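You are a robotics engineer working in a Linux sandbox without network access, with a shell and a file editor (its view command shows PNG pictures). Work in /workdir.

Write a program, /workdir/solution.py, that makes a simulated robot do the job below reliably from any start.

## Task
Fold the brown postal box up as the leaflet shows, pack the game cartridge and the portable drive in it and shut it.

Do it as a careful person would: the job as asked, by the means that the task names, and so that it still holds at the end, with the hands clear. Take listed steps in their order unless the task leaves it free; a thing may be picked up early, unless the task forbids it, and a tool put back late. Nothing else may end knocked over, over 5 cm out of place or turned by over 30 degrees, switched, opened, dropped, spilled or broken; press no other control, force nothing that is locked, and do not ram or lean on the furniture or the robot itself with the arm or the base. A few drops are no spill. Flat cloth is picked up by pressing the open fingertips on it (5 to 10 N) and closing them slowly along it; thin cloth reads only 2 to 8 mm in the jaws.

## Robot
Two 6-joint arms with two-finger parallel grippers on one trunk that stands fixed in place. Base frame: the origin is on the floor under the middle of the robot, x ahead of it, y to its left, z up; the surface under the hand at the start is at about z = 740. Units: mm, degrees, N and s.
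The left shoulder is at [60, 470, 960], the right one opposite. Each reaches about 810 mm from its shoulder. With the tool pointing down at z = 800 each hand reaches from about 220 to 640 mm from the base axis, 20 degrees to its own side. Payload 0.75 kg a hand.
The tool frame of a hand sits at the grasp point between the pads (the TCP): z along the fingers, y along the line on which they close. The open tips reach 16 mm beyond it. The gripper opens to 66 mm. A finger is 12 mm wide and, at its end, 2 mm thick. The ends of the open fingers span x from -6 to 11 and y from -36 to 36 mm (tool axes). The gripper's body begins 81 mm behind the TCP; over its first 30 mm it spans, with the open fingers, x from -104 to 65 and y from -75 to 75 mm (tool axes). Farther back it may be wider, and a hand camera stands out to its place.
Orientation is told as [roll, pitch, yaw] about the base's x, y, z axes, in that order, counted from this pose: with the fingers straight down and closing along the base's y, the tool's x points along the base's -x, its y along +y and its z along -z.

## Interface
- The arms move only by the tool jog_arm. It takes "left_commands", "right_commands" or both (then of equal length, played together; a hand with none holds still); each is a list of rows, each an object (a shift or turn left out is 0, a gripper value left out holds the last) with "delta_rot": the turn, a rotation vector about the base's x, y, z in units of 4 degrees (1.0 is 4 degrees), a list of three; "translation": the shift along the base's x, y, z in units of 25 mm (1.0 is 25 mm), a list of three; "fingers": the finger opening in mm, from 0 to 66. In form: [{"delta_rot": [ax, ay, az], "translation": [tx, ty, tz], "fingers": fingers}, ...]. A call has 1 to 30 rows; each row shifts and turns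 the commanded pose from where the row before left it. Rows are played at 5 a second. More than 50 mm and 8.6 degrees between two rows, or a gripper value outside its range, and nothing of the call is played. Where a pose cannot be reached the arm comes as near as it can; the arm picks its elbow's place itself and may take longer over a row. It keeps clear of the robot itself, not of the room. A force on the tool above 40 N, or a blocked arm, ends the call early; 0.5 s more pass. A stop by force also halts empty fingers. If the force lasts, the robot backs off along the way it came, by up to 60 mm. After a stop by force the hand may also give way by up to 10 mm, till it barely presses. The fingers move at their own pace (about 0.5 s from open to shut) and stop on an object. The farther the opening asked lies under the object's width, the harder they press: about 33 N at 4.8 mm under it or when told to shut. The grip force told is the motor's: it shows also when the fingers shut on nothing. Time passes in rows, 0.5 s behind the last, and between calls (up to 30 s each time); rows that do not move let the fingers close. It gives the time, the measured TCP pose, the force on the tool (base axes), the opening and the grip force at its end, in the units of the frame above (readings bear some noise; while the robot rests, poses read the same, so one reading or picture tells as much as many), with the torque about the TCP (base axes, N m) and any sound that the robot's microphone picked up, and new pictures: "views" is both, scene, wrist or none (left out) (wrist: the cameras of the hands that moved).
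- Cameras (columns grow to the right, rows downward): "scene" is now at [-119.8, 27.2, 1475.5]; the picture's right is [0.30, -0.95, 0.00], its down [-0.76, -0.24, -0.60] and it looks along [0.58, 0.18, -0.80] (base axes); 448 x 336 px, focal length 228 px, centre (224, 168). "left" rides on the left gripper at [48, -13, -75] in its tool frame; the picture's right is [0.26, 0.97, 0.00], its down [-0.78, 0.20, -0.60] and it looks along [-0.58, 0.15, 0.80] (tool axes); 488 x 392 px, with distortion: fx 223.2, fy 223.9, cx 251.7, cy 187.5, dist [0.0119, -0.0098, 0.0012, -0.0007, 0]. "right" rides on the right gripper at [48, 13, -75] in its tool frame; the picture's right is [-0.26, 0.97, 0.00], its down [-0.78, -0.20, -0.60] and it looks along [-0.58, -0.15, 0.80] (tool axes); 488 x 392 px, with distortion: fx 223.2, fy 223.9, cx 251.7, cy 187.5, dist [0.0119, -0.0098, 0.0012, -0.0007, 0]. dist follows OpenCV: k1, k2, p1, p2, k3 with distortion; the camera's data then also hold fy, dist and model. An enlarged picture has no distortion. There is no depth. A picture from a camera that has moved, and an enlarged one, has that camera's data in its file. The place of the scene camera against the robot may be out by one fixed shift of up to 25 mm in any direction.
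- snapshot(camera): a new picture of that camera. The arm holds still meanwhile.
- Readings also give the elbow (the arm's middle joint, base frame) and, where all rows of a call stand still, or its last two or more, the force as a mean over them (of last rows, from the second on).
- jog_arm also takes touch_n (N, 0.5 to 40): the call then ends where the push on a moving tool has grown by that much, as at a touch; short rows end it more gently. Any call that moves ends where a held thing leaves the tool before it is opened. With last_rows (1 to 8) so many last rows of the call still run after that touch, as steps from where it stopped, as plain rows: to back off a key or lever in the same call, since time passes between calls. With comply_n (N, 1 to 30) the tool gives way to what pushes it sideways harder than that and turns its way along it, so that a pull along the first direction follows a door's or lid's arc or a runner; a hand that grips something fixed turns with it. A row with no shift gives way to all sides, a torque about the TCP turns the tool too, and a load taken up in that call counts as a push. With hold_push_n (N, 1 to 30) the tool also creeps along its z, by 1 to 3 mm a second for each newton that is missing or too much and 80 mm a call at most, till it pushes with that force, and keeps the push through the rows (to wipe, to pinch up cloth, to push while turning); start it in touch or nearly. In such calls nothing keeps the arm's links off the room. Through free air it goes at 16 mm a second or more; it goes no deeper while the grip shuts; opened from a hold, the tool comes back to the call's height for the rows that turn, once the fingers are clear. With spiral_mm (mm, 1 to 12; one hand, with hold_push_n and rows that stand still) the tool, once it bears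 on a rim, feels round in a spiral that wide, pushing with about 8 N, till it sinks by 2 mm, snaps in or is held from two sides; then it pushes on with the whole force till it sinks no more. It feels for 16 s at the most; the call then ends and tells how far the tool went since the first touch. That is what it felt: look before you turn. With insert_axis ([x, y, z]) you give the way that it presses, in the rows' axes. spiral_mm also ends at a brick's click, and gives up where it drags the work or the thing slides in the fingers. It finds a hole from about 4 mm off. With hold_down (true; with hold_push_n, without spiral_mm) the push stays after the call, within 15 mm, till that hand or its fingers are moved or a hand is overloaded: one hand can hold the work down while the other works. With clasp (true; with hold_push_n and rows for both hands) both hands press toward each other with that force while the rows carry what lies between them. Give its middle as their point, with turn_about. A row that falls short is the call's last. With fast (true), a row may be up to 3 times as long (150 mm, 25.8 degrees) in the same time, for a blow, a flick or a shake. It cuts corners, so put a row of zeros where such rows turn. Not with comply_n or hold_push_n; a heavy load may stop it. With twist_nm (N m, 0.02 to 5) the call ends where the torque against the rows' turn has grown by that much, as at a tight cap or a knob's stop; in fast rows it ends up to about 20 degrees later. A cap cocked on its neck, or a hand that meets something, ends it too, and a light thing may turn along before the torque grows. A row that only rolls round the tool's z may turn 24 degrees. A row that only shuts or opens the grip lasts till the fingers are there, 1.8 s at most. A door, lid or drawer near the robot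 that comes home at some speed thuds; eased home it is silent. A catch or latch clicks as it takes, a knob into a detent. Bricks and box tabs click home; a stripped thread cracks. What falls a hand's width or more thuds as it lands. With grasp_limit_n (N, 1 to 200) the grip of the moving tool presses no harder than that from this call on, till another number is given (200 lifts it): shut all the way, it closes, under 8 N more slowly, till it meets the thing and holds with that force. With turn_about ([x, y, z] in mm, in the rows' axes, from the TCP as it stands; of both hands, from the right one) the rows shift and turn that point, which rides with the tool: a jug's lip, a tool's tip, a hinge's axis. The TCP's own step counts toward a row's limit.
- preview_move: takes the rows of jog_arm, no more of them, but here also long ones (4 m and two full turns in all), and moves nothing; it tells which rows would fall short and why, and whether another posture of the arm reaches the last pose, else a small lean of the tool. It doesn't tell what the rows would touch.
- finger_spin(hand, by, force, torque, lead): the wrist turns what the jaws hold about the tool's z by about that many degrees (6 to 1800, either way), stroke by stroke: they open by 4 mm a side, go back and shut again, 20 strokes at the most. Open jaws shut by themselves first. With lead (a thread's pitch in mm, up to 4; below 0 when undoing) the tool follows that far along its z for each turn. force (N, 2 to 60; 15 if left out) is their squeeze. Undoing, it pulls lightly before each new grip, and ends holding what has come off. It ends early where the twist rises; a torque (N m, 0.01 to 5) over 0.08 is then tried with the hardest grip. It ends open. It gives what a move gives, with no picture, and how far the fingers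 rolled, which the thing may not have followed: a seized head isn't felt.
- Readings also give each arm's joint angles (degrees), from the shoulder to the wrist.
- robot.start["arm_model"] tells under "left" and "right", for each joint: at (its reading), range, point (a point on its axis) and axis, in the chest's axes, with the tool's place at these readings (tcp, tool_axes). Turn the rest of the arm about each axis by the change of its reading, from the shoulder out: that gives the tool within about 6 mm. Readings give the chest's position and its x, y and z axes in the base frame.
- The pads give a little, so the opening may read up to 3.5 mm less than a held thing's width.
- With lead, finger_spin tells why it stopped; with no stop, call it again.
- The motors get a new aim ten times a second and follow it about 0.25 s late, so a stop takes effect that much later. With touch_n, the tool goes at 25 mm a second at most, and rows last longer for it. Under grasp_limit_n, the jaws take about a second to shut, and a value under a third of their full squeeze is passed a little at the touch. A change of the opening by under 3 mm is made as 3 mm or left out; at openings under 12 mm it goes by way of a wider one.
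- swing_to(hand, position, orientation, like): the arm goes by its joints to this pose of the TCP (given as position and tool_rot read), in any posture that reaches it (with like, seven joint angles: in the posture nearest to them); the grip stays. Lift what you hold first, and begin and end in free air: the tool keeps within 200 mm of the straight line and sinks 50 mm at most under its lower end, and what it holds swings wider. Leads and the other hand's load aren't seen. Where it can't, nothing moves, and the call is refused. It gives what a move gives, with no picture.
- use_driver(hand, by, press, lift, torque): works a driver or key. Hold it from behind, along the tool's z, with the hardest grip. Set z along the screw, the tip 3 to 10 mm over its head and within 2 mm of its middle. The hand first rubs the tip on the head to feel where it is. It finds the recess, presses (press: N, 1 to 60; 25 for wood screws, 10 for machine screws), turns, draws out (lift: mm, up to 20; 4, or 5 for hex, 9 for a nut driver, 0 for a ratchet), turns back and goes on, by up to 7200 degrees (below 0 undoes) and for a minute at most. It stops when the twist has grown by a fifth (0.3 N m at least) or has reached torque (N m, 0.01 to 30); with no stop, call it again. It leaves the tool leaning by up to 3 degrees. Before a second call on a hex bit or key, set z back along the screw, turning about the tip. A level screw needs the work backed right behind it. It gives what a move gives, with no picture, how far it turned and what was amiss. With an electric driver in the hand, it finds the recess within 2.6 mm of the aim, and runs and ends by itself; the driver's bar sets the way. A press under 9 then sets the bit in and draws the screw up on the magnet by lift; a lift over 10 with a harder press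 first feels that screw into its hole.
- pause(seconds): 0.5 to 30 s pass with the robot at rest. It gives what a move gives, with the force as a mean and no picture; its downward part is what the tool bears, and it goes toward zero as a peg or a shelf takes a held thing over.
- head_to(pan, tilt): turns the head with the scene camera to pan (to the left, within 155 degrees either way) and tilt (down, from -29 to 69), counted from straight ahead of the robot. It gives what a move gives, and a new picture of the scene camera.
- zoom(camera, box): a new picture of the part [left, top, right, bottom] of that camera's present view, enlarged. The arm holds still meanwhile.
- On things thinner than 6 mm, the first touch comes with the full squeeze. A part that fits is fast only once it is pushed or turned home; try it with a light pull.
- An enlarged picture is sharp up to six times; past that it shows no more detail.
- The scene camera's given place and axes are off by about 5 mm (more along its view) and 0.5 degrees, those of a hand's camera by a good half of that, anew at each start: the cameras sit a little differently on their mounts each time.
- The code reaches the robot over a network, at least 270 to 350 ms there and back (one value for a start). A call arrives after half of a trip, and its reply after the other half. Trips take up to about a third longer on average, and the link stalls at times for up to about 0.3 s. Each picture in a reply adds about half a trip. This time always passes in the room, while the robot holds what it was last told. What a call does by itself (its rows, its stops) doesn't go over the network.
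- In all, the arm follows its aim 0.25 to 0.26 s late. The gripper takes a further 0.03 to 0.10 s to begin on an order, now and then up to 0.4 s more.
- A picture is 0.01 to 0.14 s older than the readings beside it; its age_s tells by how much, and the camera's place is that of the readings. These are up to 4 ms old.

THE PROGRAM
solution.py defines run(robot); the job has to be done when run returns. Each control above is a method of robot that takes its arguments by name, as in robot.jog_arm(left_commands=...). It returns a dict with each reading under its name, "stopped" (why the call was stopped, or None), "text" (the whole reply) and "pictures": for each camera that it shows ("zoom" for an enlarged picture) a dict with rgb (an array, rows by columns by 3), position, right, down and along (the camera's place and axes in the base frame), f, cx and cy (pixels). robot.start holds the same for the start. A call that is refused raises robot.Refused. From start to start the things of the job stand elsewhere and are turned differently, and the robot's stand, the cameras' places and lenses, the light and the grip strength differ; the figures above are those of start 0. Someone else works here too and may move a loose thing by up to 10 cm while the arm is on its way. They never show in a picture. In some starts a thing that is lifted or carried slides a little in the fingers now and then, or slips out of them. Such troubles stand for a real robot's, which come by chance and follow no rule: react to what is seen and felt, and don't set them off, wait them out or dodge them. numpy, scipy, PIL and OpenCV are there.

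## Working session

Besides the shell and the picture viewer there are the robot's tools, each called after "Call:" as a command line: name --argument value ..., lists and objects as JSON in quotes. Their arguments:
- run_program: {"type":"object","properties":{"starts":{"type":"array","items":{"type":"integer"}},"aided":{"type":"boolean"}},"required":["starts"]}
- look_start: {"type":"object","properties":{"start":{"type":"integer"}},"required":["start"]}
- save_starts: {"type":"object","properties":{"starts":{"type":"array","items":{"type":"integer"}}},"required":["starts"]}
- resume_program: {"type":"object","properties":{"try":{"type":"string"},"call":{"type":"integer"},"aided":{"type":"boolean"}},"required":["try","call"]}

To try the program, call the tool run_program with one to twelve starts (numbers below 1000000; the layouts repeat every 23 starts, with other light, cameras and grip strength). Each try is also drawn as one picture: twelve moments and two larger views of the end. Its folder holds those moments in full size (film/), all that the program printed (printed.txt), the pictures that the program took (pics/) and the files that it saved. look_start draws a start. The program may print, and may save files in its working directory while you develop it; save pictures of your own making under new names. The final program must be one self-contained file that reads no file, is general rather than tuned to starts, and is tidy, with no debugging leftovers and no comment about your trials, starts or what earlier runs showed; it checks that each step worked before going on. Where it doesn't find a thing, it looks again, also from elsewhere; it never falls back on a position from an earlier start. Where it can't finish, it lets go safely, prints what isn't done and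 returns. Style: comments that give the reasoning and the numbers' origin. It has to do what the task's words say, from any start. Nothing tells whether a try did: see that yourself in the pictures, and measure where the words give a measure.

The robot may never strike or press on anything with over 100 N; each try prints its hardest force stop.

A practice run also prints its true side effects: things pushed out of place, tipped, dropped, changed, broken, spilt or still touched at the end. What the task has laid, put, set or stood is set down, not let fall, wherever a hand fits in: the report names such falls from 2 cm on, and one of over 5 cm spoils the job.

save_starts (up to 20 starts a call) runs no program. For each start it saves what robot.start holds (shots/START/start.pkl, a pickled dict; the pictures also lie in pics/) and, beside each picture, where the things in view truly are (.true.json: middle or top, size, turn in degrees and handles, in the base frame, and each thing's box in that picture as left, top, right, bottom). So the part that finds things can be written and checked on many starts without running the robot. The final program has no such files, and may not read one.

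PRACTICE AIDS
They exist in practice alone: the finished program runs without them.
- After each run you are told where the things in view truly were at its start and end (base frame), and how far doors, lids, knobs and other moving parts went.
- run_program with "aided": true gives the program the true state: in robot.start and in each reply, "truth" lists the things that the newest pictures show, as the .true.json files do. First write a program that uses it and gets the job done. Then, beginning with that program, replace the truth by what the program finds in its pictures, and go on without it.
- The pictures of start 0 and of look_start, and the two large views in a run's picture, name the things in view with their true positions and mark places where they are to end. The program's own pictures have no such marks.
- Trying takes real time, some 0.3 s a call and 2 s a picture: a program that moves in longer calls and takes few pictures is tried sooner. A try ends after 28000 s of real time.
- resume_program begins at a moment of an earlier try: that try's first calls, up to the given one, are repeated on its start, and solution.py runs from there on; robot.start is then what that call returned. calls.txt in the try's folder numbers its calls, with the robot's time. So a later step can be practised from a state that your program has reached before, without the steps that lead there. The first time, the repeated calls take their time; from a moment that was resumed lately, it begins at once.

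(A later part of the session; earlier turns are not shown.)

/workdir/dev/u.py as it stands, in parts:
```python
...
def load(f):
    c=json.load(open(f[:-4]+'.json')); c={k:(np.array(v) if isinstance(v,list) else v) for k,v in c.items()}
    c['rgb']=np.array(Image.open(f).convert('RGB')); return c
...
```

```bash
cd /workdir && cat dev/ctl.py dev/dbg.py dev/devtools.py dev/p4.py u.py; cat runs/062_start16/log.txt | tail -70
```

```text
import re
FRICTION=np.array([0.25,0.55,0.42,0.1,0.1,0.15])
LOWER=np.array([-175,-104,2,-175,-105,-175.]); UPPER_END=np.array([175,70,178,175,126,175.]); UP=np.array([0,0,1.])
STIFFNESS=np.array([0.9,4.6,4.2,0.18,0.65,0.18])
TIP=np.array([3.2,0,16.])
BODY=np.array([(x,y,z) for x in (-104,65) for y in (-75,75) for z in (-81,-111)],float)
class Halted(Exception): pass
def tool_axes(point,close):
    z=unit(point); y=unit(np.asarray(close,float)-z*(z@close)); return np.c_[np.cross(y,z),y,z]
def tcp_for(tip,R,side=0,opening=0):
    return np.asarray(tip,float)-R@(TIP+[0,side*opening/2,0])
def blend(a,b,t):
    return a[0]+t*(b[0]-a[0]),rotv(t*turn_between(a[1],b[1]))@a[1]
class Hand:
    pressing=False
    def __init__(s,name,reply):
        s.name=name; s.offset=np.zeros(6); s.shift=np.zeros(3); s.local=np.zeros(6); s.mount=nominal_mount(name)
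        s.read(reply); s.cmd=s.told; s.bias=np.array([0,-0.8,-0.3,0,0,0]); s.sense=np.zeros(6); s.goal=s.q.copy(); s.grip=66.
    def read(s,reply):
        s.told=np.array(reply[s.name+'_position'],float),from_rpy(reply[s.name+'_tool_rot'])
        s.q=joints_of(reply,s.name); q=inverse(s.name,*s.told,s.q)
        if abs(q-s.q).max()<0.6: s.q=(s.q+q)/2
        s.opening=reply[s.name+'_gripper_width']; s.force=np.array(reply[s.name+'_ft_force']); s.squeeze=reply[s.name+'_gripper_force']
    def pose_at(s,q):
        p,R,_,_=forward(s.name,q+s.offset); return p+s.shift+s.local[:3],rotv(s.local[3:])@R
    @property
    def pose(s): return s.pose_at(s.q)
    def tip(s,side=0):
        p,R=s.pose; return p+R@(TIP+[0,side*s.opening/2,0])
    def joints_for(s,p,R,near=None):
        near=s.q if near is None else near
        return inverse(s.name,p-s.shift-s.local[:3],rotv(-s.local[3:])@R,near+s.offset)-s.offset
    def path(s,poses):
        qs=[]; q=np.array([0,20,100,0,60,0.])
        for i,(p,R,*_) in enumerate(poses):
            q=s.joints_for(p,R,q)
            if q[4]<0: q=(q*[1,1,1,1,-1,1]+[0,0,0,180,0,180]+180)%360-180
            if np.linalg.norm(s.pose_at(q)[0]-p)>0.5: q=q*np.nan
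            qs.append(q)
        return np.array(qs)
    def ease(s,poses):
        qs=s.path(poses)
        if np.isnan(qs).any() or (len(qs)>1 and abs(np.diff(qs[:,[3,5]],axis=0)).max()>150): return -99
        body=np.concatenate([BODY@R.T+p for p,R,*_ in poses]); x,y,z=body.T
        room=min((z-TABLE).min(),np.maximum(x-205,z-855).min(),(615-y).min())
        return min((qs-LOWER).min(),(UPPER_END-qs).min(),qs[:,4].min()-15,qs[:,2].min()-20,room)
    def spring(s,q,force,at):
        J=arm_jacobian(s.name,q+s.offset); F=np.asarray(force,float)
        return (J[:3].T@F*180/np.pi+J[3:].T@np.cross(at-s.pose_at(q)[0],F))/1000/STIFFNESS
    def false_force(s,a,b):
        qa,qb=s.path([a,b]); J=arm_jacobian(s.name,qa)*np.r_[[180/np.pi/1000]*3,1,1,1][:,None]
        return -np.linalg.solve(J.T,FRICTION*STIFFNESS*np.sign(qb-qa))[:3]
    def rows(s,qs,grips,springs):
        rows=[]; prev=s.q
        for q,g,spring in zip(qs,grips,springs):
            if rows or spring is not None and s.pressing: step=(q-(prev if rows else s.goal))/0.1
            else: step=np.sign(q-prev)*np.maximum(abs(q-prev)-0.06,0)/0.08
            s.sense=np.clip(s.sense+step,-1,1); prev=q; s.pressing=spring is not None and abs(spring).max()>0.3
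            p,R,_,_=forward(s.name,q+s.bias+FRICTION*s.sense*(0.7 if s.pressing else 1)+(0 if spring is None else spring))
            d,w=p-s.cmd[0],turn_between(s.cmd[1],R); k=min(1,49/(np.linalg.norm(d)+1e-9),8.5/(np.linalg.norm(w)+1e-9)); d,w=d*k,w*k
            s.cmd=(s.cmd[0]+d,rotv(w)@s.cmd[1]); row={'translation':(d/25).tolist(),'delta_rot':(w/4).tolist()}
            if g is not None: row['fingers']=s.grip=float(np.clip(g,0,66))
            rows.append(row)
        s.goal=prev
        return rows
    def learn(s,gain=0.5):
        s.bias=np.clip(s.bias+gain*np.clip(s.goal-s.q,-1,1),-2.5,2.5)
class Rig:
    def __init__(s,robot):
        s.robot=robot; s.calls=0; s.hands={n:Hand(n,robot.start) for n in('left','right')}; s.left,s.right=s.hands['left'],s.hands['right']; s.last=robot.start
    def call(s,name,**k):
        r=getattr(s.robot,name)(**k); s.calls+=1
        if 'left_position' in r:
            for h in s.hands.values(): h.read(r)
            s.last=r
        return r
    def play(s,hand,qs,grips=None,learn=True,springs=None,carrying=False,**k):
        springs=springs or [None]*len(qs)
        grips=[None]*len(qs) if grips is None else list(grips); i=0
        while i<len(qs):
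            part=slice(i,i+30); final=i+30>=len(qs)
            r=s.call('jog_arm',**{hand.name+'_commands':hand.rows(qs[part],grips[part],springs[part])},**{a:b for a,b in k.items() if final or a!='views'})
            trouble=r['stopped'] or next((f'{a}: {b}' for a,b in r.items() if 'out of reach' in a),None)
            if trouble:
                hand.cmd=hand.told; hand.sense[:]=0; hand.pressing=False; row=re.search(r'row (\d+)',trouble)
                if carrying or 'left the tool' not in trouble or not row: raise Halted(trouble)
                log('   slipped on',row[1]); i+=max(int(row[1])-1,1)
            else:
                i+=30
                if learn: hand.learn()
        return r
    def follow(s,hand,poses,grips=None,**k):
        qs=[]; springs=[]; q=hand.q
        for p,R,*push in poses:
            q=hand.joints_for(p,R,q); qs.append(q); springs.append(hand.spring(q,*push) if push else None)
        return s.play(hand,qs,grips,springs=springs,**k)
    def line(s,hand,p,R=None,grip=None,step=25,turn=6,**k):
        a=hand.pose; b=(np.asarray(p,float),a[1] if R is None else R)
        n=int(max(np.linalg.norm(b[0]-a[0])/step,np.linalg.norm(turn_between(a[1],b[1]))/turn))+1
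        return s.follow(hand,[blend(a,b,(i+1)/n) for i in range(n)],[grip]*n,**k)
    def swing(s,hand,p,R,grip=None,**k):
        q=hand.path([(np.asarray(p,float),R)])[0]
        if np.isnan(q).any(): raise Halted('pose out of reach')
        for n in range(1,120):
            qs=np.linspace(hand.q,q,n+1); P=[forward(hand.name,x)[:2] for x in qs]
            if all(np.linalg.norm(b[0]-a[0])<36 and np.linalg.norm(turn_between(a[1],b[1]))<7.2 for a,b in zip(P,P[1:])): break
        return s.play(hand,qs[1:],[grip]*n,**k)
    def sync(s,hand):
        p,R=hand.cmd; q=hand.q.copy()
        if hand.name=='left': q[[0,3,5]]*=-1
        s.call('swing_to',hand=hand.name,position=p.tolist(),orientation=Rot.from_matrix(R@DOWN.T).as_euler('xyz',degrees=True).tolist(),like=np.insert(q,2,0).tolist())
    def settle(s,hand,p,R,tol=1.0,tries=3):
        for _ in range(tries):
            if np.linalg.norm(hand.pose[0]-p)<tol: break
            s.follow(hand,[(p,R)])
    def wrist_view(s,hand,reply=None):
        reply=reply or s.call('snapshot',camera=hand.name)
        v=View(reply['pictures'][hand.name]); p,R=hand.pose
        v.p,v.R,v.anchor=p+R@hand.mount[0],R@hand.mount[1],p.copy(); hide_fingers(v,p,R,hand.opening)
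        return v
    def calibrate(s,hand,box,poses,free_box):
        seen=[]
        for p,R in poses:
            s.swing(hand,p,R,grip=66); r=s.call('snapshot',camera=hand.name)
            if not seen:
                *hand.mount,quality,_=calibrate_mount(hand.name,r['pictures'][hand.name],hand.opening)
            v=s.wrist_view(hand,r); first=not seen
            _,info=fit([v],box,np.zeros(6),np.zeros(len(NAMES)),[12,12,12,4,4,4] if first else [4,4,4,2,2,2],(45,30,18,10,5,3) if first else (20,10,5,3))
            seen.append((hand.q.copy(),v.anchor,v.R@hand.mount[1].T,np.hypot(info['sd'][-6:],[.4,.4,.4,.15,.15,.15])))
            x=np.r_[hand.offset,hand.shift]; prior=np.array([1,1,1,2.5,2.5,2.5,15,15,15.])
            for _ in range(3):
                H=np.diag(1/prior**2); g=-x/prior**2
                for q,p,R,sd in seen:
                    pf,Rf,_,_=forward(hand.name,q+x[:6]); J=np.c_[arm_jacobian(hand.name,q+x[:6]),np.eye(6)[:,:3]]/sd[:,None]
                    e=np.r_[p-pf-x[6:],turn_between(Rf,R)]/sd; H+=J.T@J; g+=J.T@e
                x=x+np.linalg.solve(H,g)
            hand.offset,hand.shift=x[:6],x[6:]
            hand.local[:]=0; log('cal',hand.name,info['n'],info['share'],x,e*sd)
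    def look(s,hand,box,box_sd=(2,2,1),q_sd=None,radii=(14,8,4,3),cam_sd=(1,1,1,.4,.4,.4),tag=''):
        v=s.wrist_view(hand); qs=np.zeros(len(NAMES))
        for n,sd in (q_sd or {}).items(): qs[IDX[n]]=sd
        new,info=fit([v],box,[box_sd[0],box_sd[1],0,0,0,box_sd[2]],qs,cam_sd,radii)
        hand.local+=info['x'][-6:]
        show(tag,v,new,info); s.info=info
        return new
def draw(v,box,sc=2,found=None):
    im=cv2.resize((255*(v.rgb/255)**0.75).astype(np.uint8),None,fx=sc,fy=sc,interpolation=cv2.INTER_CUBIC).copy()
    cs,_=cv2.findContours(cv2.resize(v.hidden,None,fx=sc,fy=sc,interpolation=cv2.INTER_NEAREST),cv2.RETR_LIST,cv2.CHAIN_APPROX_SIMPLE); cv2.drawContours(im,cs,-1,(90,90,160),1)
    e=edges(v,box)
    if len(e['i']):
        wh,val=find_edges(v,e,3); good=((abs(wh)<1.5)&(val>0)).any(1)
        for uv,g,f in zip(e['uv'],good,e['faint']):
            cv2.circle(im,tuple(np.round((uv*sc-.5)*8).astype(int)),10,((0,255,255) if f else (0,255,0)) if g else ((255,0,255) if f else (255,0,0)),-1,cv2.LINE_AA,3)
    return im
def tile(ims,cols,path):
    H=max(i.shape[0] for i in ims);W=max(i.shape[1] for i in ims); M=np.zeros((H*((len(ims)+cols-1)//cols),W*cols,3),np.uint8)
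    for k,i in enumerate(ims): M[k//cols*H:k//cols*H+i.shape[0],k%cols*W:k%cols*W+i.shape[1]]=i
    cv2.imwrite(path,M[...,::-1])
import pickle,base64,zlib,time
np.set_printoptions(suppress=True,precision=1,linewidth=200)
LIMIT=1500; T0=time.time(); RIG=None; REC=[]; _LOG=open('log.txt','w')
def _fmt(a): return '%.2f'%a if isinstance(a,(float,np.floating)) else str(a)
def log(*a): print('[%d]'%(RIG.calls if RIG else 0),*[_fmt(x) for x in a],file=_LOG,flush=True)
def say(*a): log(*a); print('[%d]'%(RIG.calls if RIG else 0),*[_fmt(x) for x in a])
def angles(box): return ' '.join('%s=%.0f'%(n.replace(' ','_'),a) for n,a in zip(NAMES,box.q) if abs(a)>0.5)
def truth(r=None):
    r=r or RIG.lastpic; T=r.get('truth') or []
    if isinstance(T,dict): T=T.get('things',[])
    return ' '.join(('%s=%.1f'%(t['name'][17:].replace(' ','_'),t['now']) if 'now' in t else 'box=%s,%.0f,tilt%s'%([int(c) for c in t['centre']],t['yaw'],t.get('tilt'))) for t in T if t['name'].startswith('brown') and (abs(t.get('now',0))>0.6 or t['name']=='brown postal box'))
def show(tag,v,box,info):
    cv2.imwrite('v%03d_%s.png'%(RIG.calls,tag),draw(v,box,1)[...,::-1])
    log('see',tag,info['n'],info['share'],box.p[:2],box.yaw,angles(box),'cam',info['x'][-6:],'| T',truth())
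class Spy:
    def __init__(s,robot): s._r=robot; s.start=robot.start; s.Refused=robot.Refused
    def __getattr__(s,n):
        f=getattr(s._r,n)
        def g(**k):
            if time.time()-T0>LIMIT: raise SystemError('time guard')
            r=f(**k)
            if RIG and 'left_position' in r:
                REC.append((n,k,{a:b for a,b in r.items() if a not in('pictures','truth','text')},{h:RIG.hands[h].cmd for h in RIG.hands}))
            if r.get('pictures') and RIG: RIG.lastpic={'truth':r.get('truth')}
            for a in r:
                if 'sound' in a or 'hear' in a or 'micro' in a: log('SOUND',a,r[a])
            return r
        return g
def checkpoint(name,**extra):
    d={k:v for k,v in RIG.__dict__.items() if k not in('robot','last','info')}
    enc=lambda o:('H',o.__dict__) if isinstance(o,Hand) else ('B',o.__dict__) if isinstance(o,Box) else o
    d={k:enc(v) for k,v in d.items() if k!='hands'}
    pickle.dump((d,{k:enc(v) for k,v in extra.items()}),open('ck_%s.pkl'%name,'wb')); log('CHECKPOINT',name,RIG.calls)
def restore(rig,blob):
    d,extra=pickle.loads(zlib.decompress(base64.b64decode(blob)))
    def dec(o):
        if isinstance(o,tuple) and len(o)==2 and isinstance(o[0],str) and o[0] in 'HB' and isinstance(o[1],dict):
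            x=object.__new__(Hand if o[0]=='H' else Box); x.__dict__.update(o[1]); return x
        return o
    rig.__dict__.update({k:dec(v) for k,v in d.items()}); rig.hands={'left':rig.left,'right':rig.right}
    return {k:dec(v) for k,v in extra.items()}
def rep(h,box,tag=''):
    p,R=h.pose; loc=lambda P:box.R.T@(P-[*box.p[:2],TABLE])
    log(tag,h.name,'tip-',loc(h.tip(-1)),'tip+',loc(h.tip(1)),'z',(box.R.T@R[:,2]).round(2).tolist(),'err',p-h.pose_at(h.goal)[0],'F',h.force,'g',h.opening,h.squeeze)
def spy(P,half=50,tag='',cam='right'):
    if getattr(RIG,'spyview',None) is None or RIG.spyview[0]!=cam:
        pic=RIG.call('snapshot',camera=cam)['pictures'][cam]; v=View(pic); RIG.spyview=(cam,v.p,v.R,v.f,v.c,v.size)
    _,p,R,f,c,size=RIG.spyview; d=(np.array(P,float)-p)@R; u,w=np.clip(d[:2]/d[2]*f+c,[half,half*.8],size-[half,half*.8])
    r=RIG.call('zoom',camera=cam,box=[int(u-half),int(w-half*.8),int(u+half),int(w+half*.8)])
    im=r['pictures']['zoom']['rgb']; cv2.imwrite('z%03d_%s.png'%(RIG.calls,tag),(255*(np.array(im)/255)**0.7).astype(np.uint8)[::-1,::-1,::-1]); log('spy',tag,truth())
TN={'left side':'side-','right side':'side+','left front ear':'front ear-','right front ear':'front ear+','left back ear':'back ear-','right back ear':'back ear+','front wall':'front','wall top':'top','inner wall':'inner','back wall':'back','lid':'lid','left lid wing':'wing-','right lid wing':'wing+','lid flap':'flap'}
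def true_box(box,cam='left'):
    if cam: RIG.call('snapshot',camera=cam)
    T=RIG.lastpic['truth']; T=T.get('things',[]) if isinstance(T,dict) else T; box=box.copy()
    for t in T:
        if t['name']=='brown postal box': box.p[:2]=t['centre'][:2]; box.R=rotv([0,0,t['yaw']])
        elif t['name'][17:] in TN and 'now' in t: box[TN[t['name'][17:]]]=t['now']
    return box
def see(rig,box,free,tag,sd=2,radii=(14,8,4,3)):
    hand=rig.left; r=rig.call('snapshot',camera='left'); t=true_box(box,None)
    pickle.dump(dict(pic=r['pictures']['left'],hand=dict(hand.__dict__),prior=box.__dict__,true=t.__dict__,free=free),open('s%03d_%s.pkl'%(rig.calls,tag),'wb'))
    v=rig.wrist_view(hand,r); new,info=fit([v],t,[sd,sd,0,0,0,sd/3],np.zeros(len(NAMES)),(1,1,1,.4,.4,.4),radii)
    hand.local+=info['x'][-6:]; show(tag,v,new,info); return new
def brief(*names):
    T=RIG.lastpic['truth'] or []; T=T.get('things',[]) if isinstance(T,dict) else T; out=''
    for t in T:
        if t['name']=='brown postal box': out+='(%d,%d,%d,%d,t%d) '%(*t['centre'],t['yaw'],t['tilt'])
        elif 'now' in t and TN.get(t['name'][17:]) in names: out+='%s=%.1f '%(TN[t['name'][17:]],t['now'])
    return out
WATCH=[]
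def tips(c,tag):
    L=RIG.left; p,R=L.pose; f=lambda v:'%.1f,%.1f'%tuple(v)
    log('  ',tag,'A',f(c.local(L.tip(-c.flip))),'B',f(c.local(L.tip(c.flip))),'ln %.1f'%np.degrees(np.arcsin(c.flip*R[2,1])),'F %.0f,%.0f'%(L.force@c.u,L.force[2]),'g %.1f %.1f'%(L.opening,L.squeeze),brief(c.name,*WATCH) if RIG.last.get('pictures') else '')
def truth(r=None):
    T=RIG.lastpic['truth'] or []; T=T.get('things',[]) if isinstance(T,dict) else T
    return brief(*[TN[t['name'][17:]] for t in T if 'now' in t and t['name'][17:] in TN and abs(t['now'])>2])
def show(tag,v,box,info):
    cv2.imwrite('v%03d_%s.png'%(RIG.calls,tag),draw(v,box,1)[...,::-1])
    log('see',tag,info['n'],info['share'],box.p[:2],'%.1f'%box.yaw,'| T',truth())
def begin(robot):
    global RIG
    import signal
    def boom(*a): raise SystemError('wall clock guard')
    try: signal.signal(signal.SIGALRM,boom); signal.alarm(LIMIT)
    except Exception as e: print('no alarm',e)
    robot=Spy(robot); RIG=rig=Rig(robot); rig.lastpic={'truth':robot.start.get('truth')}
    if CK: return rig,restore(rig,CK)
    box=true_box(Box(0,0,0),None)
    rig.swing(rig.right,[350,-300,1050],DOWN); o=np.r_[box.p[:2]-[403,299],0]*0.7
    rig.calibrate(rig.left,box,[(np.array(p)+o,from_rpy(r)) for p,r in (([400,300,900],[0,0,0]),([360,330,860],[0,0,-90]),([330,300,820],[0,25,80]),([480,300,820],[20,-15,80]))],False)
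    checkpoint('cal',box=box); return rig,dict(box=box)
def true_item(name,T=None):
    T=T or RIG.lastpic['truth']; T=T.get('things',[]) if isinstance(T,dict) else T
    return next(((*t['centre'][:2],t['yaw']) for t in T if t['name']==name),None)
def see_item(rig,name,item):
    r=rig.call('snapshot',camera='left'); t=true_item(name)
    pickle.dump(dict(pic=r['pictures']['left'],hand=dict(rig.left.__dict__),prior=item,true=t,name=name),open('i%03d.pkl'%rig.calls,'wb')); log('item',name,item,t)
    return item if t is None else (t[0],t[1],item[2]+(t[2]-item[2]+90)%180-90)
LIMIT=1100
def prise2(rig,box,name,S,ramp,N=21):
    L=rig.left; length=Crease(box,name).length; u0=-7; level=-np.degrees(3.4/(length-u0)); last=30
    ease,flip=max((L.ease([Crease(box,name,f).pose(u0,FLOOR,a,g) for a,g in zip(np.linspace(-3.5,last,4),(66,60,55,55))]+[Crease(box,name,f).pose(u0,60,0,66)]),f) for f in (1,-1))
    if ease<1: log('SKIP',name); return box
    c=Crease(box,name,flip); g=min(66,length-u0+5); r=c.o-SHOULDER['left']; psi=wrap(np.degrees(np.arctan2(c.u[1],c.u[0])-np.arctan2(r[1],r[0])))
    if 65<abs(psi)<115 and name=='top': return box
    travel(rig,*c.pose(u0,30,level,g),g); box=see(rig,box,{name:5},'above'); c=c.at(box)
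    for z in (17,9): rig.line(L,*c.pose(u0,z,level,g),step=5)
    rig.follow(L,[c.pose(u0,z,level,g,f,0,0.5) for z,f in ((5,0),(FLOOR,0),(FLOOR,3),(FLOOR,9))],learn=False); tips(c,'down')
    u0,floor=c.local(L.tip(-c.flip))-[0,0.6]; floor=min(floor,6); span=c.edge[0]-u0
    rig.follow(L,[c.pose(u0,floor,level,g,N-3,0,0.4)]+[c.pose(u0,floor,level,span,N-3,1,0.4)]*4,[None]+[0]*4,learn=False,grasp_limit_n=6.5); tips(c,'close')
    u0=c.local(L.tip(-c.flip))[0]; g=L.opening
    leans=np.r_[level,level+(30-level)*np.linspace(0,1,7)[1:]**1.3]; shares=np.r_[0.3,0*leans[1:]]; drags=ramp*np.array([0.25,0.55,0.8,1,1,1,1])
    ff=L.false_force(c.pose(u0,FLOOR,14,g),c.pose(u0,FLOOR,15,g))[2]
    rig.follow(L,[c.pose(u0-d,floor,a,g-3*max(a,0)/30,N-0.15*ff,1.5,share) for a,share,d in zip(leans,shares,drags)],[0]*len(leans),learn=False,grasp_limit_n=S); tips(c,'lift')
    o,sq,F=L.opening,L.squeeze,L.force[2]; held=sq>3 and o>length-14
    let_go(rig,c,c.local(L.tip(-c.flip))[0],last,40); box[name]=15 if held else 2
    box=see(rig,box,{name:10},'prised'); log('RES',name,'ramp',ramp,'S',S,'psi %.0f r %.0f'%(abs(psi),np.hypot(*r[:2])),'HELD' if held else 'LOST','%.0f>%.0f F %.0f'%(g,o,F),'rest %.1f'%c.at(box).angle)
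    return box
def run(robot):
    rig,ex=begin(robot); box=ex['box']; L=rig.left; k=int(box.p[0]*7+box.p[1]*3)
    for i,name in enumerate(('side+','side-','wing+','wing-','flap','top')):
        v=(k+i)%4
        if box.at(FOLDS[name][1],(*FOLDS[name][2],0))[1]>560: continue
        try: box=prise2(rig,box,name,(10,14)[v&1],(5,11)[v>>1])
        except Halted as e: box=recover(rig,box,name+str(e)[:20]+str(e)[72:80])
src=open('/workdir/solution.py').read().replace("open('log.txt','w')","open('/tmp/log.txt','w')"); exec(src)
import pickle
st=pickle.load(open('/workdir/shots/0/start.pkl','rb')); L=Hand('left',st)
[218] see upright 217 0.92 [407.8 335.6] -0.4 | T (406,336,741,0,t0) side+=84.9 back ear+=87.7 front ear+=88.9 inner=88.0 front=20.3 front ear-=88.1 side-=85.6 
[223] see again 244 0.75 [406.9 337.2] -0.2 | T (406,336,741,0,t0) inner=88.0 front=20.3 front ear+=88.9 front ear-=88.1 side+=84.9 side-=85.6 back ear+=87.7 back ear-=87.8 
[225]    press A -44.6,2.4 B 21.3,2.8 ln 0.4 F -1,12 g 65.9 0.3 
[226]    over A -47.2,2.5 B -25.7,9.0 ln 16.8 F -1,6 g 22.5 0.1 (405,337,751,0,t8) inner=155.0 front ear+=88.9 front ear-=88.0 side+=84.8 side-=85.5 
[227]    flatten A -49.2,5.5 B -27.4,4.3 ln -3.2 F -10,33 g 21.8 0.1 (405,337,751,0,t8) inner=154.7 front ear+=88.9 front ear-=88.0 side+=84.8 side-=85.5 
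[230] see flattened 246 0.50 [404.6 335.9] -0.6 | T (404,335,742,-1,t0) inner=92.7 front=10.9 front ear+=88.8 front ear-=88.0 side+=84.8 side-=85.5 back ear+=87.7 back ear-=87.8 
[232] see above 262 0.55 [405.  335.1] -0.6 | T (404,335,742,-1,t0) inner=92.7 front=10.9 front ear+=88.8 front ear-=88.0 side+=84.8 side-=85.5 back ear+=87.7 back ear-=87.8 
[235]    down A -8.1,2.3 B 57.3,-0.8 ln -2.7 F -1,20 g 65.5 0.0 
[236]    close A -6.9,2.3 B 57.0,-0.7 ln -2.7 F 6,15 g 64.0 3.7 
[237]    lift A -8.7,4.3 B 28.5,35.8 ln 40.1 F 10,26 g 48.9 11.7 
[240] see prised 215 0.46 [407.1 343.5] -6.0 | T (407,344,742,-6,t0) inner=93.0 top=11.6 front=28.3 front ear+=88.7 front ear-=87.9 side+=84.7 side-=85.4 back ear+=87.6 back ear-=87.8 
[240] RES front S 14 tilt 0 HELD 45 64.0>48.9/11.7 rest 29.8
[240] front over flip -1 tilt 0 ease 21.58
[243]    press A -15.3,2.4 B 50.6,2.7 ln 0.3 F -0,15 g 65.9 0.4 
[245]    lean 42 48.5 A -16.9,4.2 B 16.6,34.3 ln 41.9 F 5,18 g 45.1 0.0 
[248] see folded 141 0.69 [406.1 347.6] -7.1 | T (407,347,741,-7,t0) inner=92.9 top=11.6 front=49.2 side+=84.6 side-=85.4 back ear+=87.6 back ear-=87.8 
[250] see roll 168 0.63 [407.2 348. ] -6.7 | T (407,347,741,-7,t0) inner=92.9 top=11.6 front=49.2 side+=84.6 side-=85.4 back ear+=87.6 back ear-=87.8 
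[253] see pushed 103 0.99 [408.8 374. ] -6.9 | T (410,373,742,-7,t0) inner=91.8 top=11.5 front=42.1 side+=84.6 side-=85.4 back ear+=87.6 
[256] see pushed 123 0.99 [410.8 375.2] -6.5 | T (412,374,742,-6,t0) inner=91.6 top=11.5 front=45.9 side-=85.4 side+=84.6 back ear-=87.8 back ear+=87.6 
[257]    rise A -64.4,39.0 B 1.5,38.4 ln -0.5 F 6,-4 g 65.9 1.1 (413,375,742,-6,t0) inner=91.6 top=11.5 front=90.5 side-=85.3 side+=84.6 
[258]    lean A -39.7,64.3 B -0.4,39.8 ln -32.0 F -1,4 g 46.4 0.8 (416,375,742,-6,t1) top=11.5 inner=91.6 front=90.7 side-=85.2 side+=84.5 
[259]    roll A -21.3,30.8 B 1.2,30.6 ln -0.4 F 1,14 g 22.5 8.5 (414,375,741,-6,t0) top=20.7 inner=121.5 front=90.4 side-=85.6 side+=85.3 
[260]    lever A -13.0,27.7 B 0.9,27.6 ln -0.5 F 1,22 g 13.9 18.5 (414,375,741,-6,t0) top=38.1 inner=124.8 front=90.5 side-=86.8 side+=86.8 
[261]    held A -7.4,24.4 B 0.8,24.4 ln -0.3 F 3,15 g 8.2 26.7 
[263] see rolled 173 0.88 [415.7 374.8] -6.1 | T (416,374,741,-6,t0) inner=88.0 top=28.5 front=52.5 side-=85.8 side+=85.5 back ear-=87.7 back ear+=87.6 
[263] RES front 52.50 28.50 88.00
[268] see roll 216 0.77 [417.  372.5] -6.0 | T (416,374,741,-6,t0) top=28.5 inner=88.0 front=52.5 side-=85.8 back ear+=87.6 back ear-=87.7 
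[271] see pushed 194 0.75 [427.9 375.2] -3.3 | T (427,377,741,-3,t0) top=28.5 inner=86.1 front=52.3 side+=84.9 side-=85.7 back ear+=87.6 back ear-=87.7 
[272]    upright [-3.9 59.8] [ 3.4 52.1] [ 2.8 -4.5 13.6] 28.80 (428,377,741,-3,t0) top=32.2 inner=79.7 front=84.3 side+=88.5 side-=85.4 
[273]    press [-18.6  52.2] [-8.3 52.6] [ 1.  -3.9 13.6] 30.00 (428,377,741,-3,t0) top=42.0 inner=88.9 front=90.1 side+=85.0 side-=85.5 
[274]    press [-19.   51.7] [-8.7 52.4] [ 2.5 -3.1 17.6] 29.80 (428,377,741,-3,t0) top=43.3 inner=88.9 front=90.6 side+=85.0 side-=85.5 
[275]    home 29 [-17.9  51.3] [-7.4 52. ] [-2.4 -0.1 21.2] 29.80 (429,377,742,-3,t0) top=47.6 inner=88.4 front=88.8 side+=85.2 side-=85.5 
[276]    home 32 [-15.5  50.8] [-4.7 51.7] [ 1.2 -2.  24.4] 29.80 (429,377,743,-3,t1) top=49.9 inner=83.7 front=86.9 side+=85.4 side-=85.5 
[277]    home 35 [-14.4  50.9] [-3.5 51.8] [-5.7  1.2 26.7] 30.00 (429,377,744,-3,t2) top=50.4 inner=81.0 front=86.5 side+=85.5 side-=85.5 
[278]    in [-35.3  22.4] [-50.5  16.9] [-8.1  0.9  2.8] 30.00 (423,351,742,-2,t0) side+=87.0 inner=89.0 front=53.1 side-=87.0 top=29.4 
[280] see pressed 241 0.77 [423.4 351.1] -2.2 | T (423,351,742,-2,t0) inner=89.0 top=29.4 front=53.1 front ear+=86.5 side+=87.0 side-=87.0 back ear-=87.7 
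[280] RES front 53.10 29.40 89.00
[284] see roll 217 0.80 [424.1 350.6] -1.9 | T (423,351,742,-2,t0) top=29.4 inner=89.0 front=53.1 side+=87.0 side-=87.0 back ear+=87.6 back ear-=87.7 
[287] see pushed 168 0.82 [425.1 370.6] 0.2 | T (424,371,742,0,t0) top=29.4 inner=89.0 front=53.0 side+=87.0 side-=87.0 back ear+=87.6 back ear-=87.7 
[290] see pushed 172 0.67 [424.5 379.4] 0.2 | T (424,379,742,0,t0) top=29.4 inner=86.4 front=52.3 side+=84.9 side-=85.8 back ear+=87.6 back ear-=87.7 
[291]    upright [-3.3 54.3] [ 4.5 46.3] [ 0.1 -2.6  6. ] 30.00 (426,379,741,1,t0) top=28.4 inner=83.2 front=90.6 side+=84.9 side-=85.5 
[292]    press [-7.5 53.8] [ 2.6 54.6] [ 7.2 -9.  13.8] 29.20 (425,379,741,1,t0) top=46.7 inner=82.7 front=90.8 side+=84.9 side-=85.4 
[293]    press [-7.5 53.4] [ 2.8 54.3] [ 5.2 -8.8 18.1] 29.40 (425,380,741,1,t0) top=49.0 inner=82.0 front=90.8 side+=85.2 side-=85.5 
[294]    home 29 [-7.9 52.8] [ 2.7 53.8] [ 4.7 -7.1 22.7] 29.40 (425,380,741,1,t0) top=52.8 inner=80.0 front=90.7 side+=85.6 side-=85.6 
[295]    home 32 [-7.9 52.4] [ 3.2 53.3] [ 5.2 -6.9 25.5] 29.80 (425,379,741,1,t0) top=56.3 inner=78.0 front=90.7 side+=86.0 side-=86.0 
[296]    home 35 [-8.1 52.5] [ 2.7 53.5] [ 1.1 -3.1 28.3] 29.40 (425,379,741,1,t0) top=59.3 inner=77.0 front=90.7 side+=86.3 side-=86.3 
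[297]    in [-8.3 49.4] [-23.6  44.1] [-14.3  -4.7  35.5] 32.50 (425,379,741,1,t0) top=86.5 inner=77.0 front=88.9 side+=88.9 side-=88.9 
[298] RES halted stopped in row 3 (left hand): the force on the tool passed its limit at 40 N (the readings are from after the stop); the commanded pose is now the measured one
[301] see halted 319 0.86 [424.1 380. ] 0.7 | T (424,379,742,0,t0) inner=77.8 top=38.8 front ear+=86.0 front=52.8 side+=85.9 back ear+=87.6 side-=85.8 back ear-=87.7 
[301] RES front 52.80 38.80 77.80
[301] CHECKPOINT rolled 301
```

```bash
cd /workdir && grep -h "top=" runs/0[2-5]*/log.txt | grep -v "^$" | sed -e 's/front.ear.=[0-9.]* //g' -e 's/back.ear.=[0-9.]* //g' -e 's/cam \[[^]]*\]//' | cut -c1-190 | awk 'NR<=90'
```

```text
[45]    lift A -11.8,3.3 B 51.1,6.7 ln 3.1 F 3,15 g 63.0 3.5 (413,291,741,-28,t0) top=4.0 
[31]    drag A -18.4,4.8 B 47.4,0.1 ln -4.1 F 9,-0 g 66.0 1.4 (310,254,742,-20,t0) top=-0.0 
[33]    lift A -7.5,3.3 B 50.3,6.4 ln 3.1 F 7,12 g 57.9 3.6 (310,255,742,-20,t0) top=3.9 
[37]    lift A -11.7,3.7 B 32.7,21.8 ln 22.1 F 6,10 g 48.0 0.0 (315,260,742,-21,t0) top=0.4 
[39]    lift A -7.7,4.0 B 52.0,6.9 ln 2.8 F 3,15 g 59.8 3.5 (364,328,741,-31,t0) top=3.6 
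[261]    roll A -27.2,55.3 B 29.2,54.4 ln -0.9 F 1,11 g 56.5 1.6 (468,374,741,-51,t0) top=2.0 inner=100.2 front=78.9 side-=80.1 
[262]    roll A -33.7,46.0 B 20.3,45.0 ln -1.0 F 2,13 g 54.0 0.9 (467,372,741,-51,t0) top=2.8 inner=105.0 front=89.3 side-=85.8 
[263]    roll A -30.1,45.3 B 9.4,44.5 ln -1.1 F 8,26 g 39.5 0.0 (465,368,741,-51,t0) inner=105.5 top=2.9 front=89.3 side-=85.6 
[233] see folded 172 0.62 [429.8 328.6] -47.1 | T (430,328,742,-47,t0) inner=88.1 top=4.6 side+=80.5 side-=81.7 
[243] see folded 271 0.77 [431.5 329.3] -47.5 | T (431,329,742,-48,t0) inner=92.4 top=12.3 side+=80.1 side-=81.6 
[245] see above 281 0.78 [432.3 329.9] -47.7 | T (431,329,742,-48,t0) inner=92.4 top=12.3 side+=80.1 side-=81.6 
[256] see prised 270 0.45 [442.2 346. ] -47.1 | T (442,346,742,-47,t0) inner=92.6 top=12.0 front=21.9 side+=80.1 side-=81.6 
[264] see folded 149 0.59 [442.2 347.3] -47.2 | T (442,347,741,-47,t0) inner=89.1 top=12.0 front=41.7 side+=79.4 side-=80.5 
[272] see folded 145 0.59 [441.9 347. ] -47.1 | T (442,347,742,-47,t0) inner=75.9 top=12.4 front=55.1 side+=76.9 side-=76.6 
[274] see roll 172 0.56 [442.1 348.4] -47.2 | T (442,347,742,-47,t0) inner=75.9 top=12.4 front=55.1 side+=76.9 side-=76.6 
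[276]    roll A -22.5,51.8 B 33.2,51.7 ln -0.1 F 2,9 g 55.7 0.0 (442,346,741,-47,t0) top=13.1 inner=98.8 front=73.1 side-=85.8 
[277]    roll A -24.1,42.4 B 31.3,42.1 ln -0.3 F 4,14 g 55.4 0.2 (443,345,741,-47,t0) top=13.5 inner=110.1 front=76.1 side-=91.5 
[278]    roll A -25.6,35.8 B 14.7,35.6 ln -0.3 F 2,10 g 40.3 1.0 (442,344,741,-47,t0) inner=116.2 top=12.7 front=83.3 side-=92.0 
[279]    roll A -19.2,25.3 B 8.8,25.2 ln -0.2 F 1,4 g 28.1 0.8 (439,341,741,-47,t0) inner=127.2 top=15.8 front=89.3 side-=87.4 
[280]    roll A -13.2,21.3 B 6.5,21.4 ln 0.2 F 2,15 g 19.7 11.8 (439,342,741,-47,t0) inner=130.2 front=90.5 top=26.3 side-=87.9 
[281]    squeeze A -7.3,17.5 B 6.0,17.5 ln 0.1 F 3,13 g 13.3 14.6 (440,342,741,-47,t0) inner=125.9 front=90.6 top=43.7 side-=88.3 
[283] see rolled 175 0.42 [432.9 339.7] -47.0 | T (432,339,802,-47,t3) inner=123.0 front=88.8 top=24.0 side+=88.0 side-=88.0 
[165] see prised 133 0.77 [419.1 322.4] -41.0 | T (421,324,742,-41,t0) inner=14.5 top=4.4 side+=80.5 side-=80.9 
[173] see folded 175 0.65 [421.2 323. ] -41.7 | T (423,325,742,-42,t0) inner=33.3 top=5.3 side+=80.5 side-=80.9 
[175] see again 161 0.69 [422.7 324.4] -41.8 | T (423,325,742,-42,t0) inner=33.3 top=5.3 side+=80.5 side-=80.9 
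[185] see folded 226 0.73 [423.8 326.6] -42.0 | T (423,326,742,-42,t0) inner=85.1 top=5.9 side+=80.5 side-=80.9 
[195] see folded 259 0.71 [426.2 327.6] -43.0 | T (425,327,742,-43,t0) inner=92.4 top=12.2 side+=80.5 side-=80.9 
[197] see above 273 0.78 [426.8 328.6] -43.0 | T (425,327,742,-43,t0) inner=92.4 top=12.2 side+=80.5 side-=80.9 
[208] see prised 270 0.41 [441.8 341.8] -45.1 | T (441,341,742,-45,t0) inner=92.7 top=11.7 front=23.1 side+=80.5 side-=80.8 
[216] see folded 146 0.63 [440.5 341.5] -45.2 | T (441,341,741,-45,t0) inner=89.7 top=11.7 front=44.6 side+=79.8 side-=79.8 
[224] see folded 148 0.62 [441.3 342.8] -45.1 | T (442,342,742,-45,t0) inner=75.9 top=12.3 front=53.7 side+=79.2 side-=79.0 
[226] see roll 167 0.67 [442.7 343.8] -45.3 | T (442,342,742,-45,t0) inner=75.9 top=12.3 front=53.7 side+=79.2 side-=79.0 
[228]    roll A -20.9,51.4 B 35.1,51.3 ln -0.1 F 2,6 g 56.0 0.1 (443,343,741,-45,t0) top=13.2 inner=102.2 front=68.1 side-=87.2 
[229]    roll A -22.3,46.3 B 30.3,46.0 ln -0.3 F 4,20 g 52.6 0.0 (444,343,741,-45,t0) top=13.4 inner=108.0 front=70.6 side-=91.9 
[230]    roll A -23.4,45.7 B 16.0,45.3 ln -0.5 F 8,29 g 39.4 0.0 (446,340,741,-46,t0) inner=108.4 top=13.2 front=71.4 side-=92.1 
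[199] see prised 162 0.85 [416.  308.1] -45.1 | T (418,308,742,-45,t0) inner=14.4 top=7.3 side+=85.5 side-=86.9 
[207] see folded 193 0.80 [418.  308.3] -46.7 | T (420,309,742,-47,t0) inner=26.8 top=8.3 side+=85.5 side-=86.8 
[215] see folded 202 0.80 [420.2 309.3] -47.5 | T (422,310,742,-48,t0) inner=39.0 top=9.0 side+=85.5 side-=86.8 
[227] see above 153 0.86 [424.4 311.9] -49.1 | T (424,312,742,-49,t0) inner=81.5 top=10.0 side+=85.5 side-=86.8 
[237] see prised 197 0.58 [431.1 316.6] -52.9 | T (430,316,742,-53,t0) inner=81.8 top=10.0 front=22.6 side+=81.5 side-=82.1 
[245] see halted 119 0.87 [439.5 319.1] -54.3 | T (439,319,742,-54,t0) inner=81.7 top=9.9 front=31.5 side+=77.8 side-=78.4 
[249] see again 204 0.59 [440.2 320.8] -54.4 | T (439,319,742,-54,t0) inner=81.7 top=9.9 front=31.5 side-=78.4 side+=77.8 
[257] see folded 123 0.89 [439.4 321.4] -54.8 | T (439,320,742,-55,t0) inner=79.3 top=10.1 front=51.7 side+=78.2 side-=78.2 
[259] see roll 147 0.96 [439.9 321. ] -54.9 | T (439,320,742,-55,t0) inner=79.3 top=10.1 front=51.7 side+=78.2 side-=78.2 
[261]    rise A -17.4,61.8 B 26.5,61.8 ln -0.1 F 4,3 g 43.9 0.1 (450,327,741,-54,t0) inner=91.7 top=10.6 side-=77.9 
[262]    rise A -41.5,49.9 B 2.5,49.7 ln -0.2 F 4,7 g 44.1 0.4 (451,327,741,-54,t0) inner=97.8 top=11.6 front=75.4 side-=84.4 
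[263]    roll A -36.3,41.4 B -3.1,41.2 ln -0.4 F -1,16 g 33.2 3.1 (453,328,741,-54,t0) inner=110.7 top=13.2 front=76.7 side-=89.5 
[265] see rolled 162 0.87 [449.7 327. ] -54.2 | T (449,326,741,-54,t0) inner=82.1 top=9.8 front=51.4 side-=86.2 side+=86.5 
[269] see press 251 0.77 [450.1 326.6] -54.3 | T (449,326,741,-54,t0) inner=82.1 top=9.8 front=51.4 side-=86.2 side+=86.5 
[272]    press [ 0.  54.6] [-8.1  1.4  2.5] (464,337,741,-54,t0) inner=88.0 top=10.3 front=56.7 side-=85.5 
[273]    press [-3.1 48.9] [-9.1  1.2 14. ] (463,339,741,-55,t0) inner=103.1 top=12.5 front=56.0 side-=85.9 
[274]    press [-4.7 46.9] [-9.5  0.3 22.4] (463,339,742,-55,t1) inner=107.0 top=14.6 front=57.2 side-=90.2 
[277] see pressed 218 0.81 [464.4 339.7] -54.6 | T (464,339,742,-54,t0) inner=82.1 top=10.1 front=51.4 side+=86.4 
[282] see again 168 0.76 [465.7 339.8] -54.3 | T (464,339,742,-54,t0) inner=82.1 top=10.1 front=51.4 side+=86.4 side-=86.2 
[285]    squeeze A -13.0,20.5 B 2.8,20.5 ln -0.0 F -4,-1 g 15.8 14.2 (491,377,741,-46,t0) top=12.0 inner=64.2 side-=84.1 
[302] see pressed 229 0.78 [499.2 393.2] -43.0 | T (500,395,742,-43,t0) inner=68.2 front=16.5 top=6.5 side-=84.1 side+=83.7 
[307] see again 200 0.76 [499.1 394.2] -43.0 | T (500,395,742,-43,t0) inner=68.2 front=16.5 top=6.5 side+=83.7 side-=84.1 
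[310]    squeeze A -3.8,16.6 B -3.8,16.6 ln 0.1 F -5,-6 g 0.0 21.7 (500,395,742,-43,t0) front=16.5 inner=68.2 top=6.5 side-=84.1 
[311]    drag down A 2.3,0.6 B 2.3,0.6 ln 1.2 F -1,11 g 0.0 21.7 (500,395,743,-43,t1) front=4.8 top=6.5 inner=68.2 side-=84.1 
[314] see rolled 217 0.80 [505. 393.] -41.1 | T (506,394,742,-41,t0) inner=68.3 front=15.3 top=6.7 side-=84.1 side+=83.7 
[189] see prised 151 0.77 [412.4 305.3] -45.3 | T (414,307,742,-46,t0) inner=2.4 top=16.8 side+=84.9 side-=85.4 
[197] see folded 184 0.66 [415.4 306. ] -46.0 | T (415,307,742,-46,t0) inner=4.8 top=27.4 side+=84.9 side-=85.4 
[205] see folded 192 0.56 [415.  305.8] -46.6 | T (416,307,742,-47,t0) inner=5.6 top=43.5 side+=84.9 side-=85.3 
[215] see folded 198 0.57 [418.8 309.4] -46.6 | T (418,309,742,-47,t0) inner=6.0 top=88.3 side+=84.7 side-=84.8 
[217] see above 129 0.59 [418.1 309.4] -46.9 | T (418,309,742,-47,t0) inner=6.0 top=88.3 side+=84.7 side-=84.8 
[227] see prised 207 0.57 [423.5 311.1] -50.2 | T (423,310,742,-50,t0) inner=4.8 top=88.8 front=27.3 side+=84.1 side-=83.6 
[235] see folded 137 0.82 [425.2 311.3] -51.1 | T (425,310,742,-51,t0) inner=4.8 top=73.3 front=52.4 side+=84.6 side-=84.4 
[237] see roll 159 0.91 [426.3 311.9] -51.1 | T (425,310,742,-51,t0) inner=4.8 top=73.3 front=52.4 side+=84.6 side-=84.4 
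[239]    rise A -22.7,65.6 B 21.3,65.7 ln 0.1 F 4,2 g 44.0 0.0 (435,319,741,-51,t0) inner=5.1 top=90.3 front=53.4 side-=84.3 
[240]    rise A -45.2,51.5 B -1.3,51.5 ln 0.0 F 4,7 g 43.9 0.0 (438,320,741,-51,t0) inner=7.4 top=98.4 front=68.8 side-=89.3 
[241]    roll A -42.0,48.6 B -6.5,48.2 ln -0.6 F -2,22 g 35.5 1.3 (436,317,741,-51,t0) inner=20.0 top=90.1 front=69.3 side-=89.9 
[243] see rolled 166 0.82 [435.8 317.3] -51.3 | T (434,316,741,-51,t0) inner=6.9 top=89.2 front=52.4 side+=85.4 side-=85.1 
[247] see press 220 0.79 [435.1 316.4] -51.4 | T (434,316,741,-51,t0) inner=6.9 top=89.2 front=52.4 side+=85.4 side-=85.1 
[250]    press [-5.8 49.6] [-7.7  2.3  3. ] (449,327,741,-52,t0) inner=7.1 top=94.5 front=55.6 side-=84.7 
[251]    press [-7.2 45.7] [-0.8 -2.2  8.8] (449,328,742,-52,t0) inner=7.5 top=103.4 front=54.9 side-=90.3 
[252]    press [-7.2 45.1] [-3.3 -0.5 15.8] (449,328,742,-52,t0) inner=7.1 top=104.0 front=54.9 side-=90.5 
[255] see pressed 214 0.75 [449.3 329.2] -52.1 | T (449,328,742,-52,t0) inner=6.9 top=89.2 front=52.4 side+=85.4 side-=85.1 
[259] see again 156 0.82 [449.9 329.5] -52.0 | T (449,328,742,-52,t0) inner=6.9 top=89.2 front=52.4 side+=85.4 side-=85.1 
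[262]    squeeze A -3.7,18.3 B -1.7,18.3 ln 0.0 F -1,3 g 2.0 17.0 (489,360,745,-52,t3) inner=3.0 top=72.1 front=18.5 side-=85.3 
[263]    drag down A 0.5,5.6 B 2.5,5.6 ln 0.6 F -1,14 g 2.0 17.4 (482,362,759,-52,t16) inner=6.1 top=84.7 front=15.9 side-=85.3 
[266] see rolled 176 0.74 [498.5 376.1] -48.9 | T (499,375,742,-49,t0) inner=5.5 top=82.2 front=25.7 side+=85.3 side-=85.2 
[271] see press 410 0.63 [499.5 375.5] -48.9 | T (499,375,742,-49,t0) inner=5.5 top=82.2 front=25.7 side-=85.2 side+=85.3 
[274]    press [ 4.  42.5] [-8.1  2.2  2.3] (463,341,742,-50,t0) inner=6.3 front=20.9 side-=84.1 top=88.8 
[275]    press [ 9.2 33.9] [-1.5  1.   3.3] (463,341,742,-50,t0) inner=6.3 front=20.9 side-=84.1 top=88.8 
[276]    press [17.7 24.1] [-0.4  0.   2.8] (463,341,742,-50,t0) front=20.9 inner=6.3 top=88.8 side-=84.1 
[279] see pressed 230 0.81 [462.8 340.7] -50.0 | T (463,341,742,-50,t0) inner=6.3 side-=84.1 side+=84.2 front=20.9 top=88.8 
[284] see again 169 0.60 [461.9 340.9] -50.1 | T (463,341,742,-50,t0) inner=6.3 top=88.8 front=20.9 side+=84.2 side-=84.1 
[287]    squeeze A -2.8,17.9 B -2.8,17.9 ln 0.1 F -4,-2 g 0.0 21.7 (462,341,742,-50,t0) inner=12.4 front=5.6 top=149.4 side-=83.4 
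[288]    drag down A 0.9,3.2 B 0.9,3.2 ln 0.8 F -4,12 g 0.0 21.8 (454,341,741,-51,t0) inner=24.2 front=12.6 top=154.6 side-=82.6 
[291] see rolled 234 0.59 [442.6 326.8] -50.0 | T (442,325,742,-50,t0) inner=23.3 front=14.1 top=154.8 side+=81.5 side-=75.3 
```

```bash
cd /workdir && ls runs | tr '\n' ' ' | cut -c1-3000; python3 -c "
import json
t=json.load(open('shots/0/pics/000_scene.true.json'))
for x in (t if isinstance(t,list) else t['things'])[:22]: print(json.dumps(x)[:420])
"
```

```text
002_start1 004_start0 005_start20 006_start20 007_start20 008_start4 008_start6 009_start20 010_start20 011_start20 012_start20 013_start20 014_start20 015_start20 016_start20 017_start20 018_start20 019_start20 020_start20 021_start20 022_start20 023_start20 024_start20 025_start20 026_start20 027_start20 028_start20 029_start20 030_start20 031_start20 032_start20 033_start20 034_start20 035_start20 036_start20 037_start20 038_start20 039_start20 040_start0 040_start13 040_start21 041_start20 042_start17 043_start20 044_start0 045_start0 046_start0 046_start1 046_start10 046_start11 046_start22 046_start7 046_start8 046_start9 047_start0 047_start11 047_start8 047_start9 048_start0 048_start2 048_start4 048_start8 049_start0 049_start16 049_start2 049_start4 049_start8 049_start9 050_start0 050_start16 050_start19 050_start2 050_start4 050_start9 051_start0 051_start1 051_start10 051_start14 051_start15 051_start19 051_start21 051_start22 051_start3 051_start4 051_start7 051_start8 052_start0 052_start16 052_start19 052_start2 052_start7 052_start9 053_start0 053_start13 053_start14 053_start20 053_start22 053_start7 053_start8 053_start9 054_start2 055_start7 056_start16 057_start16 058_start16 059_start16 060_start16 061_start16 062_start16 
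{"name": "brown postal box", "centre": [408.0, 292.0, 741.0], "size": [173.0, 128.0, 3.0], "yaw": -29.0, "tilt": 0, "foot_top_z": [740.0, 743.0], "box": [176, 141, 228, 181]}
{"name": "game cartridge", "centre": [351.0, 13.0, 748.0], "size": [86.0, 54.0, 16.0], "yaw": 175.0, "tilt": 0, "foot_top_z": [740.0, 756.0], "box": [257, 176, 277, 201]}
{"name": "brown postal box inside", "top": [409.0, 293.0, 743.0], "size": [146.0, 91.0], "yaw": -29.0}
{"name": "portable drive", "centre": [458.0, 53.0, 748.0], "size": [80.0, 50.0, 16.0], "yaw": 136.0, "tilt": 0, "foot_top_z": [740.0, 756.0], "box": [251, 155, 274, 172]}
{"name": "new stick module", "centre": [439.0, -820.0, 775.0], "size": [24.0, 24.0, 35.0], "yaw": -89.0, "tilt": 0, "foot_top_z": [758.0, 793.0]}
{"name": "gamepad faceplate", "centre": [445.0, -840.0, 776.0], "size": [128.0, 56.0, 11.0], "yaw": -90.0, "tilt": 0, "foot_top_z": [770.0, 781.0]}
{"name": "brown postal box back wall", "centre": [451.0, 369.0, 741.0], "moves": "turns", "axis": [0.88, -0.48, 0.0], "pivot": [439.0, 348.0, 741.0], "now": -0.0, "shut_open": [90.0, 0.0], "box": [169, 135, 208, 162]}
{"name": "brown postal box left side", "centre": [311.0, 345.0, 741.0], "moves": "turns", "axis": [0.48, 0.88, 0.0], "pivot": [332.0, 333.0, 741.0], "now": -0.0, "shut_open": [90.0, 0.0], "box": [166, 163, 195, 189]}
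{"name": "modular gamepad shell", "centre": [428.0, -840.0, 761.0], "size": [160.0, 103.0, 41.0], "yaw": -90.0, "tilt": 0, "foot_top_z": [740.0, 781.0]}
{"name": "brown postal box left back ear", "centre": [353.0, 422.0, 741.0], "handles": [[372.0, 435.0, 741.0]], "moves": "turns", "axis": [0.88, -0.48, 0.0], "pivot": [340.0, 398.0, 741.0], "now": 0.0, "shut_open": [90.0, 0.0], "box": [161, 156, 175, 169]}
{"name": "right stick module", "centre": [439.0, -860.0, 775.0], "size": [24.0, 24.0, 35.0], "yaw": -91.0, "tilt": 0, "foot_top_z": [758.0, 793.0]}
{"name": "brown postal box front wall", "centre": [366.0, 214.0, 741.0], "moves": "turns", "axis": [-0.88, 0.48, 0.0], "pivot": [378.0, 235.0, 741.0], "now": -0.0, "shut_open": [90.0, 0.0], "box": [196, 157, 237, 190]}
{"name": "brown postal box lid", "centre": [490.0, 442.0, 741.0], "moves": "turns", "axis": [0.88, -0.48, 0.0], "pivot": [462.0, 390.0, 741.0], "now": -0.0, "shut_open": [90.0, 0.0], "box": [153, 122, 200, 155]}
{"name": "brown postal box right side", "centre": [505.0, 239.0, 741.0], "moves": "turns", "axis": [-0.48, -0.88, 0.0], "pivot": [484.0, 250.0, 741.0], "now": -0.0, "shut_open": [90.0, 0.0], "box": [209, 136, 236, 157]}
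{"name": "brown postal box right back ear", "centre": [547.0, 316.0, 741.0], "handles": [[553.0, 336.0, 741.0]], "moves": "turns", "axis": [0.88, -0.48, 0.0], "pivot": [535.0, 292.0, 741.0], "now": 0.0, "shut_open": [90.0, 0.0], "box": [201, 131, 216, 141]}
{"name": "brown postal box left lid wing", "centre": [404.0, 492.0, 741.0], "handles": [[397.0, 509.0, 741.0]], "moves": "turns", "axis": [0.48, 0.88, 0.0], "pivot": [418.0, 481.0, 741.0], "now": 0.0, "shut_open": [90.0, 0.0], "box": [149, 141, 169, 156]}
```

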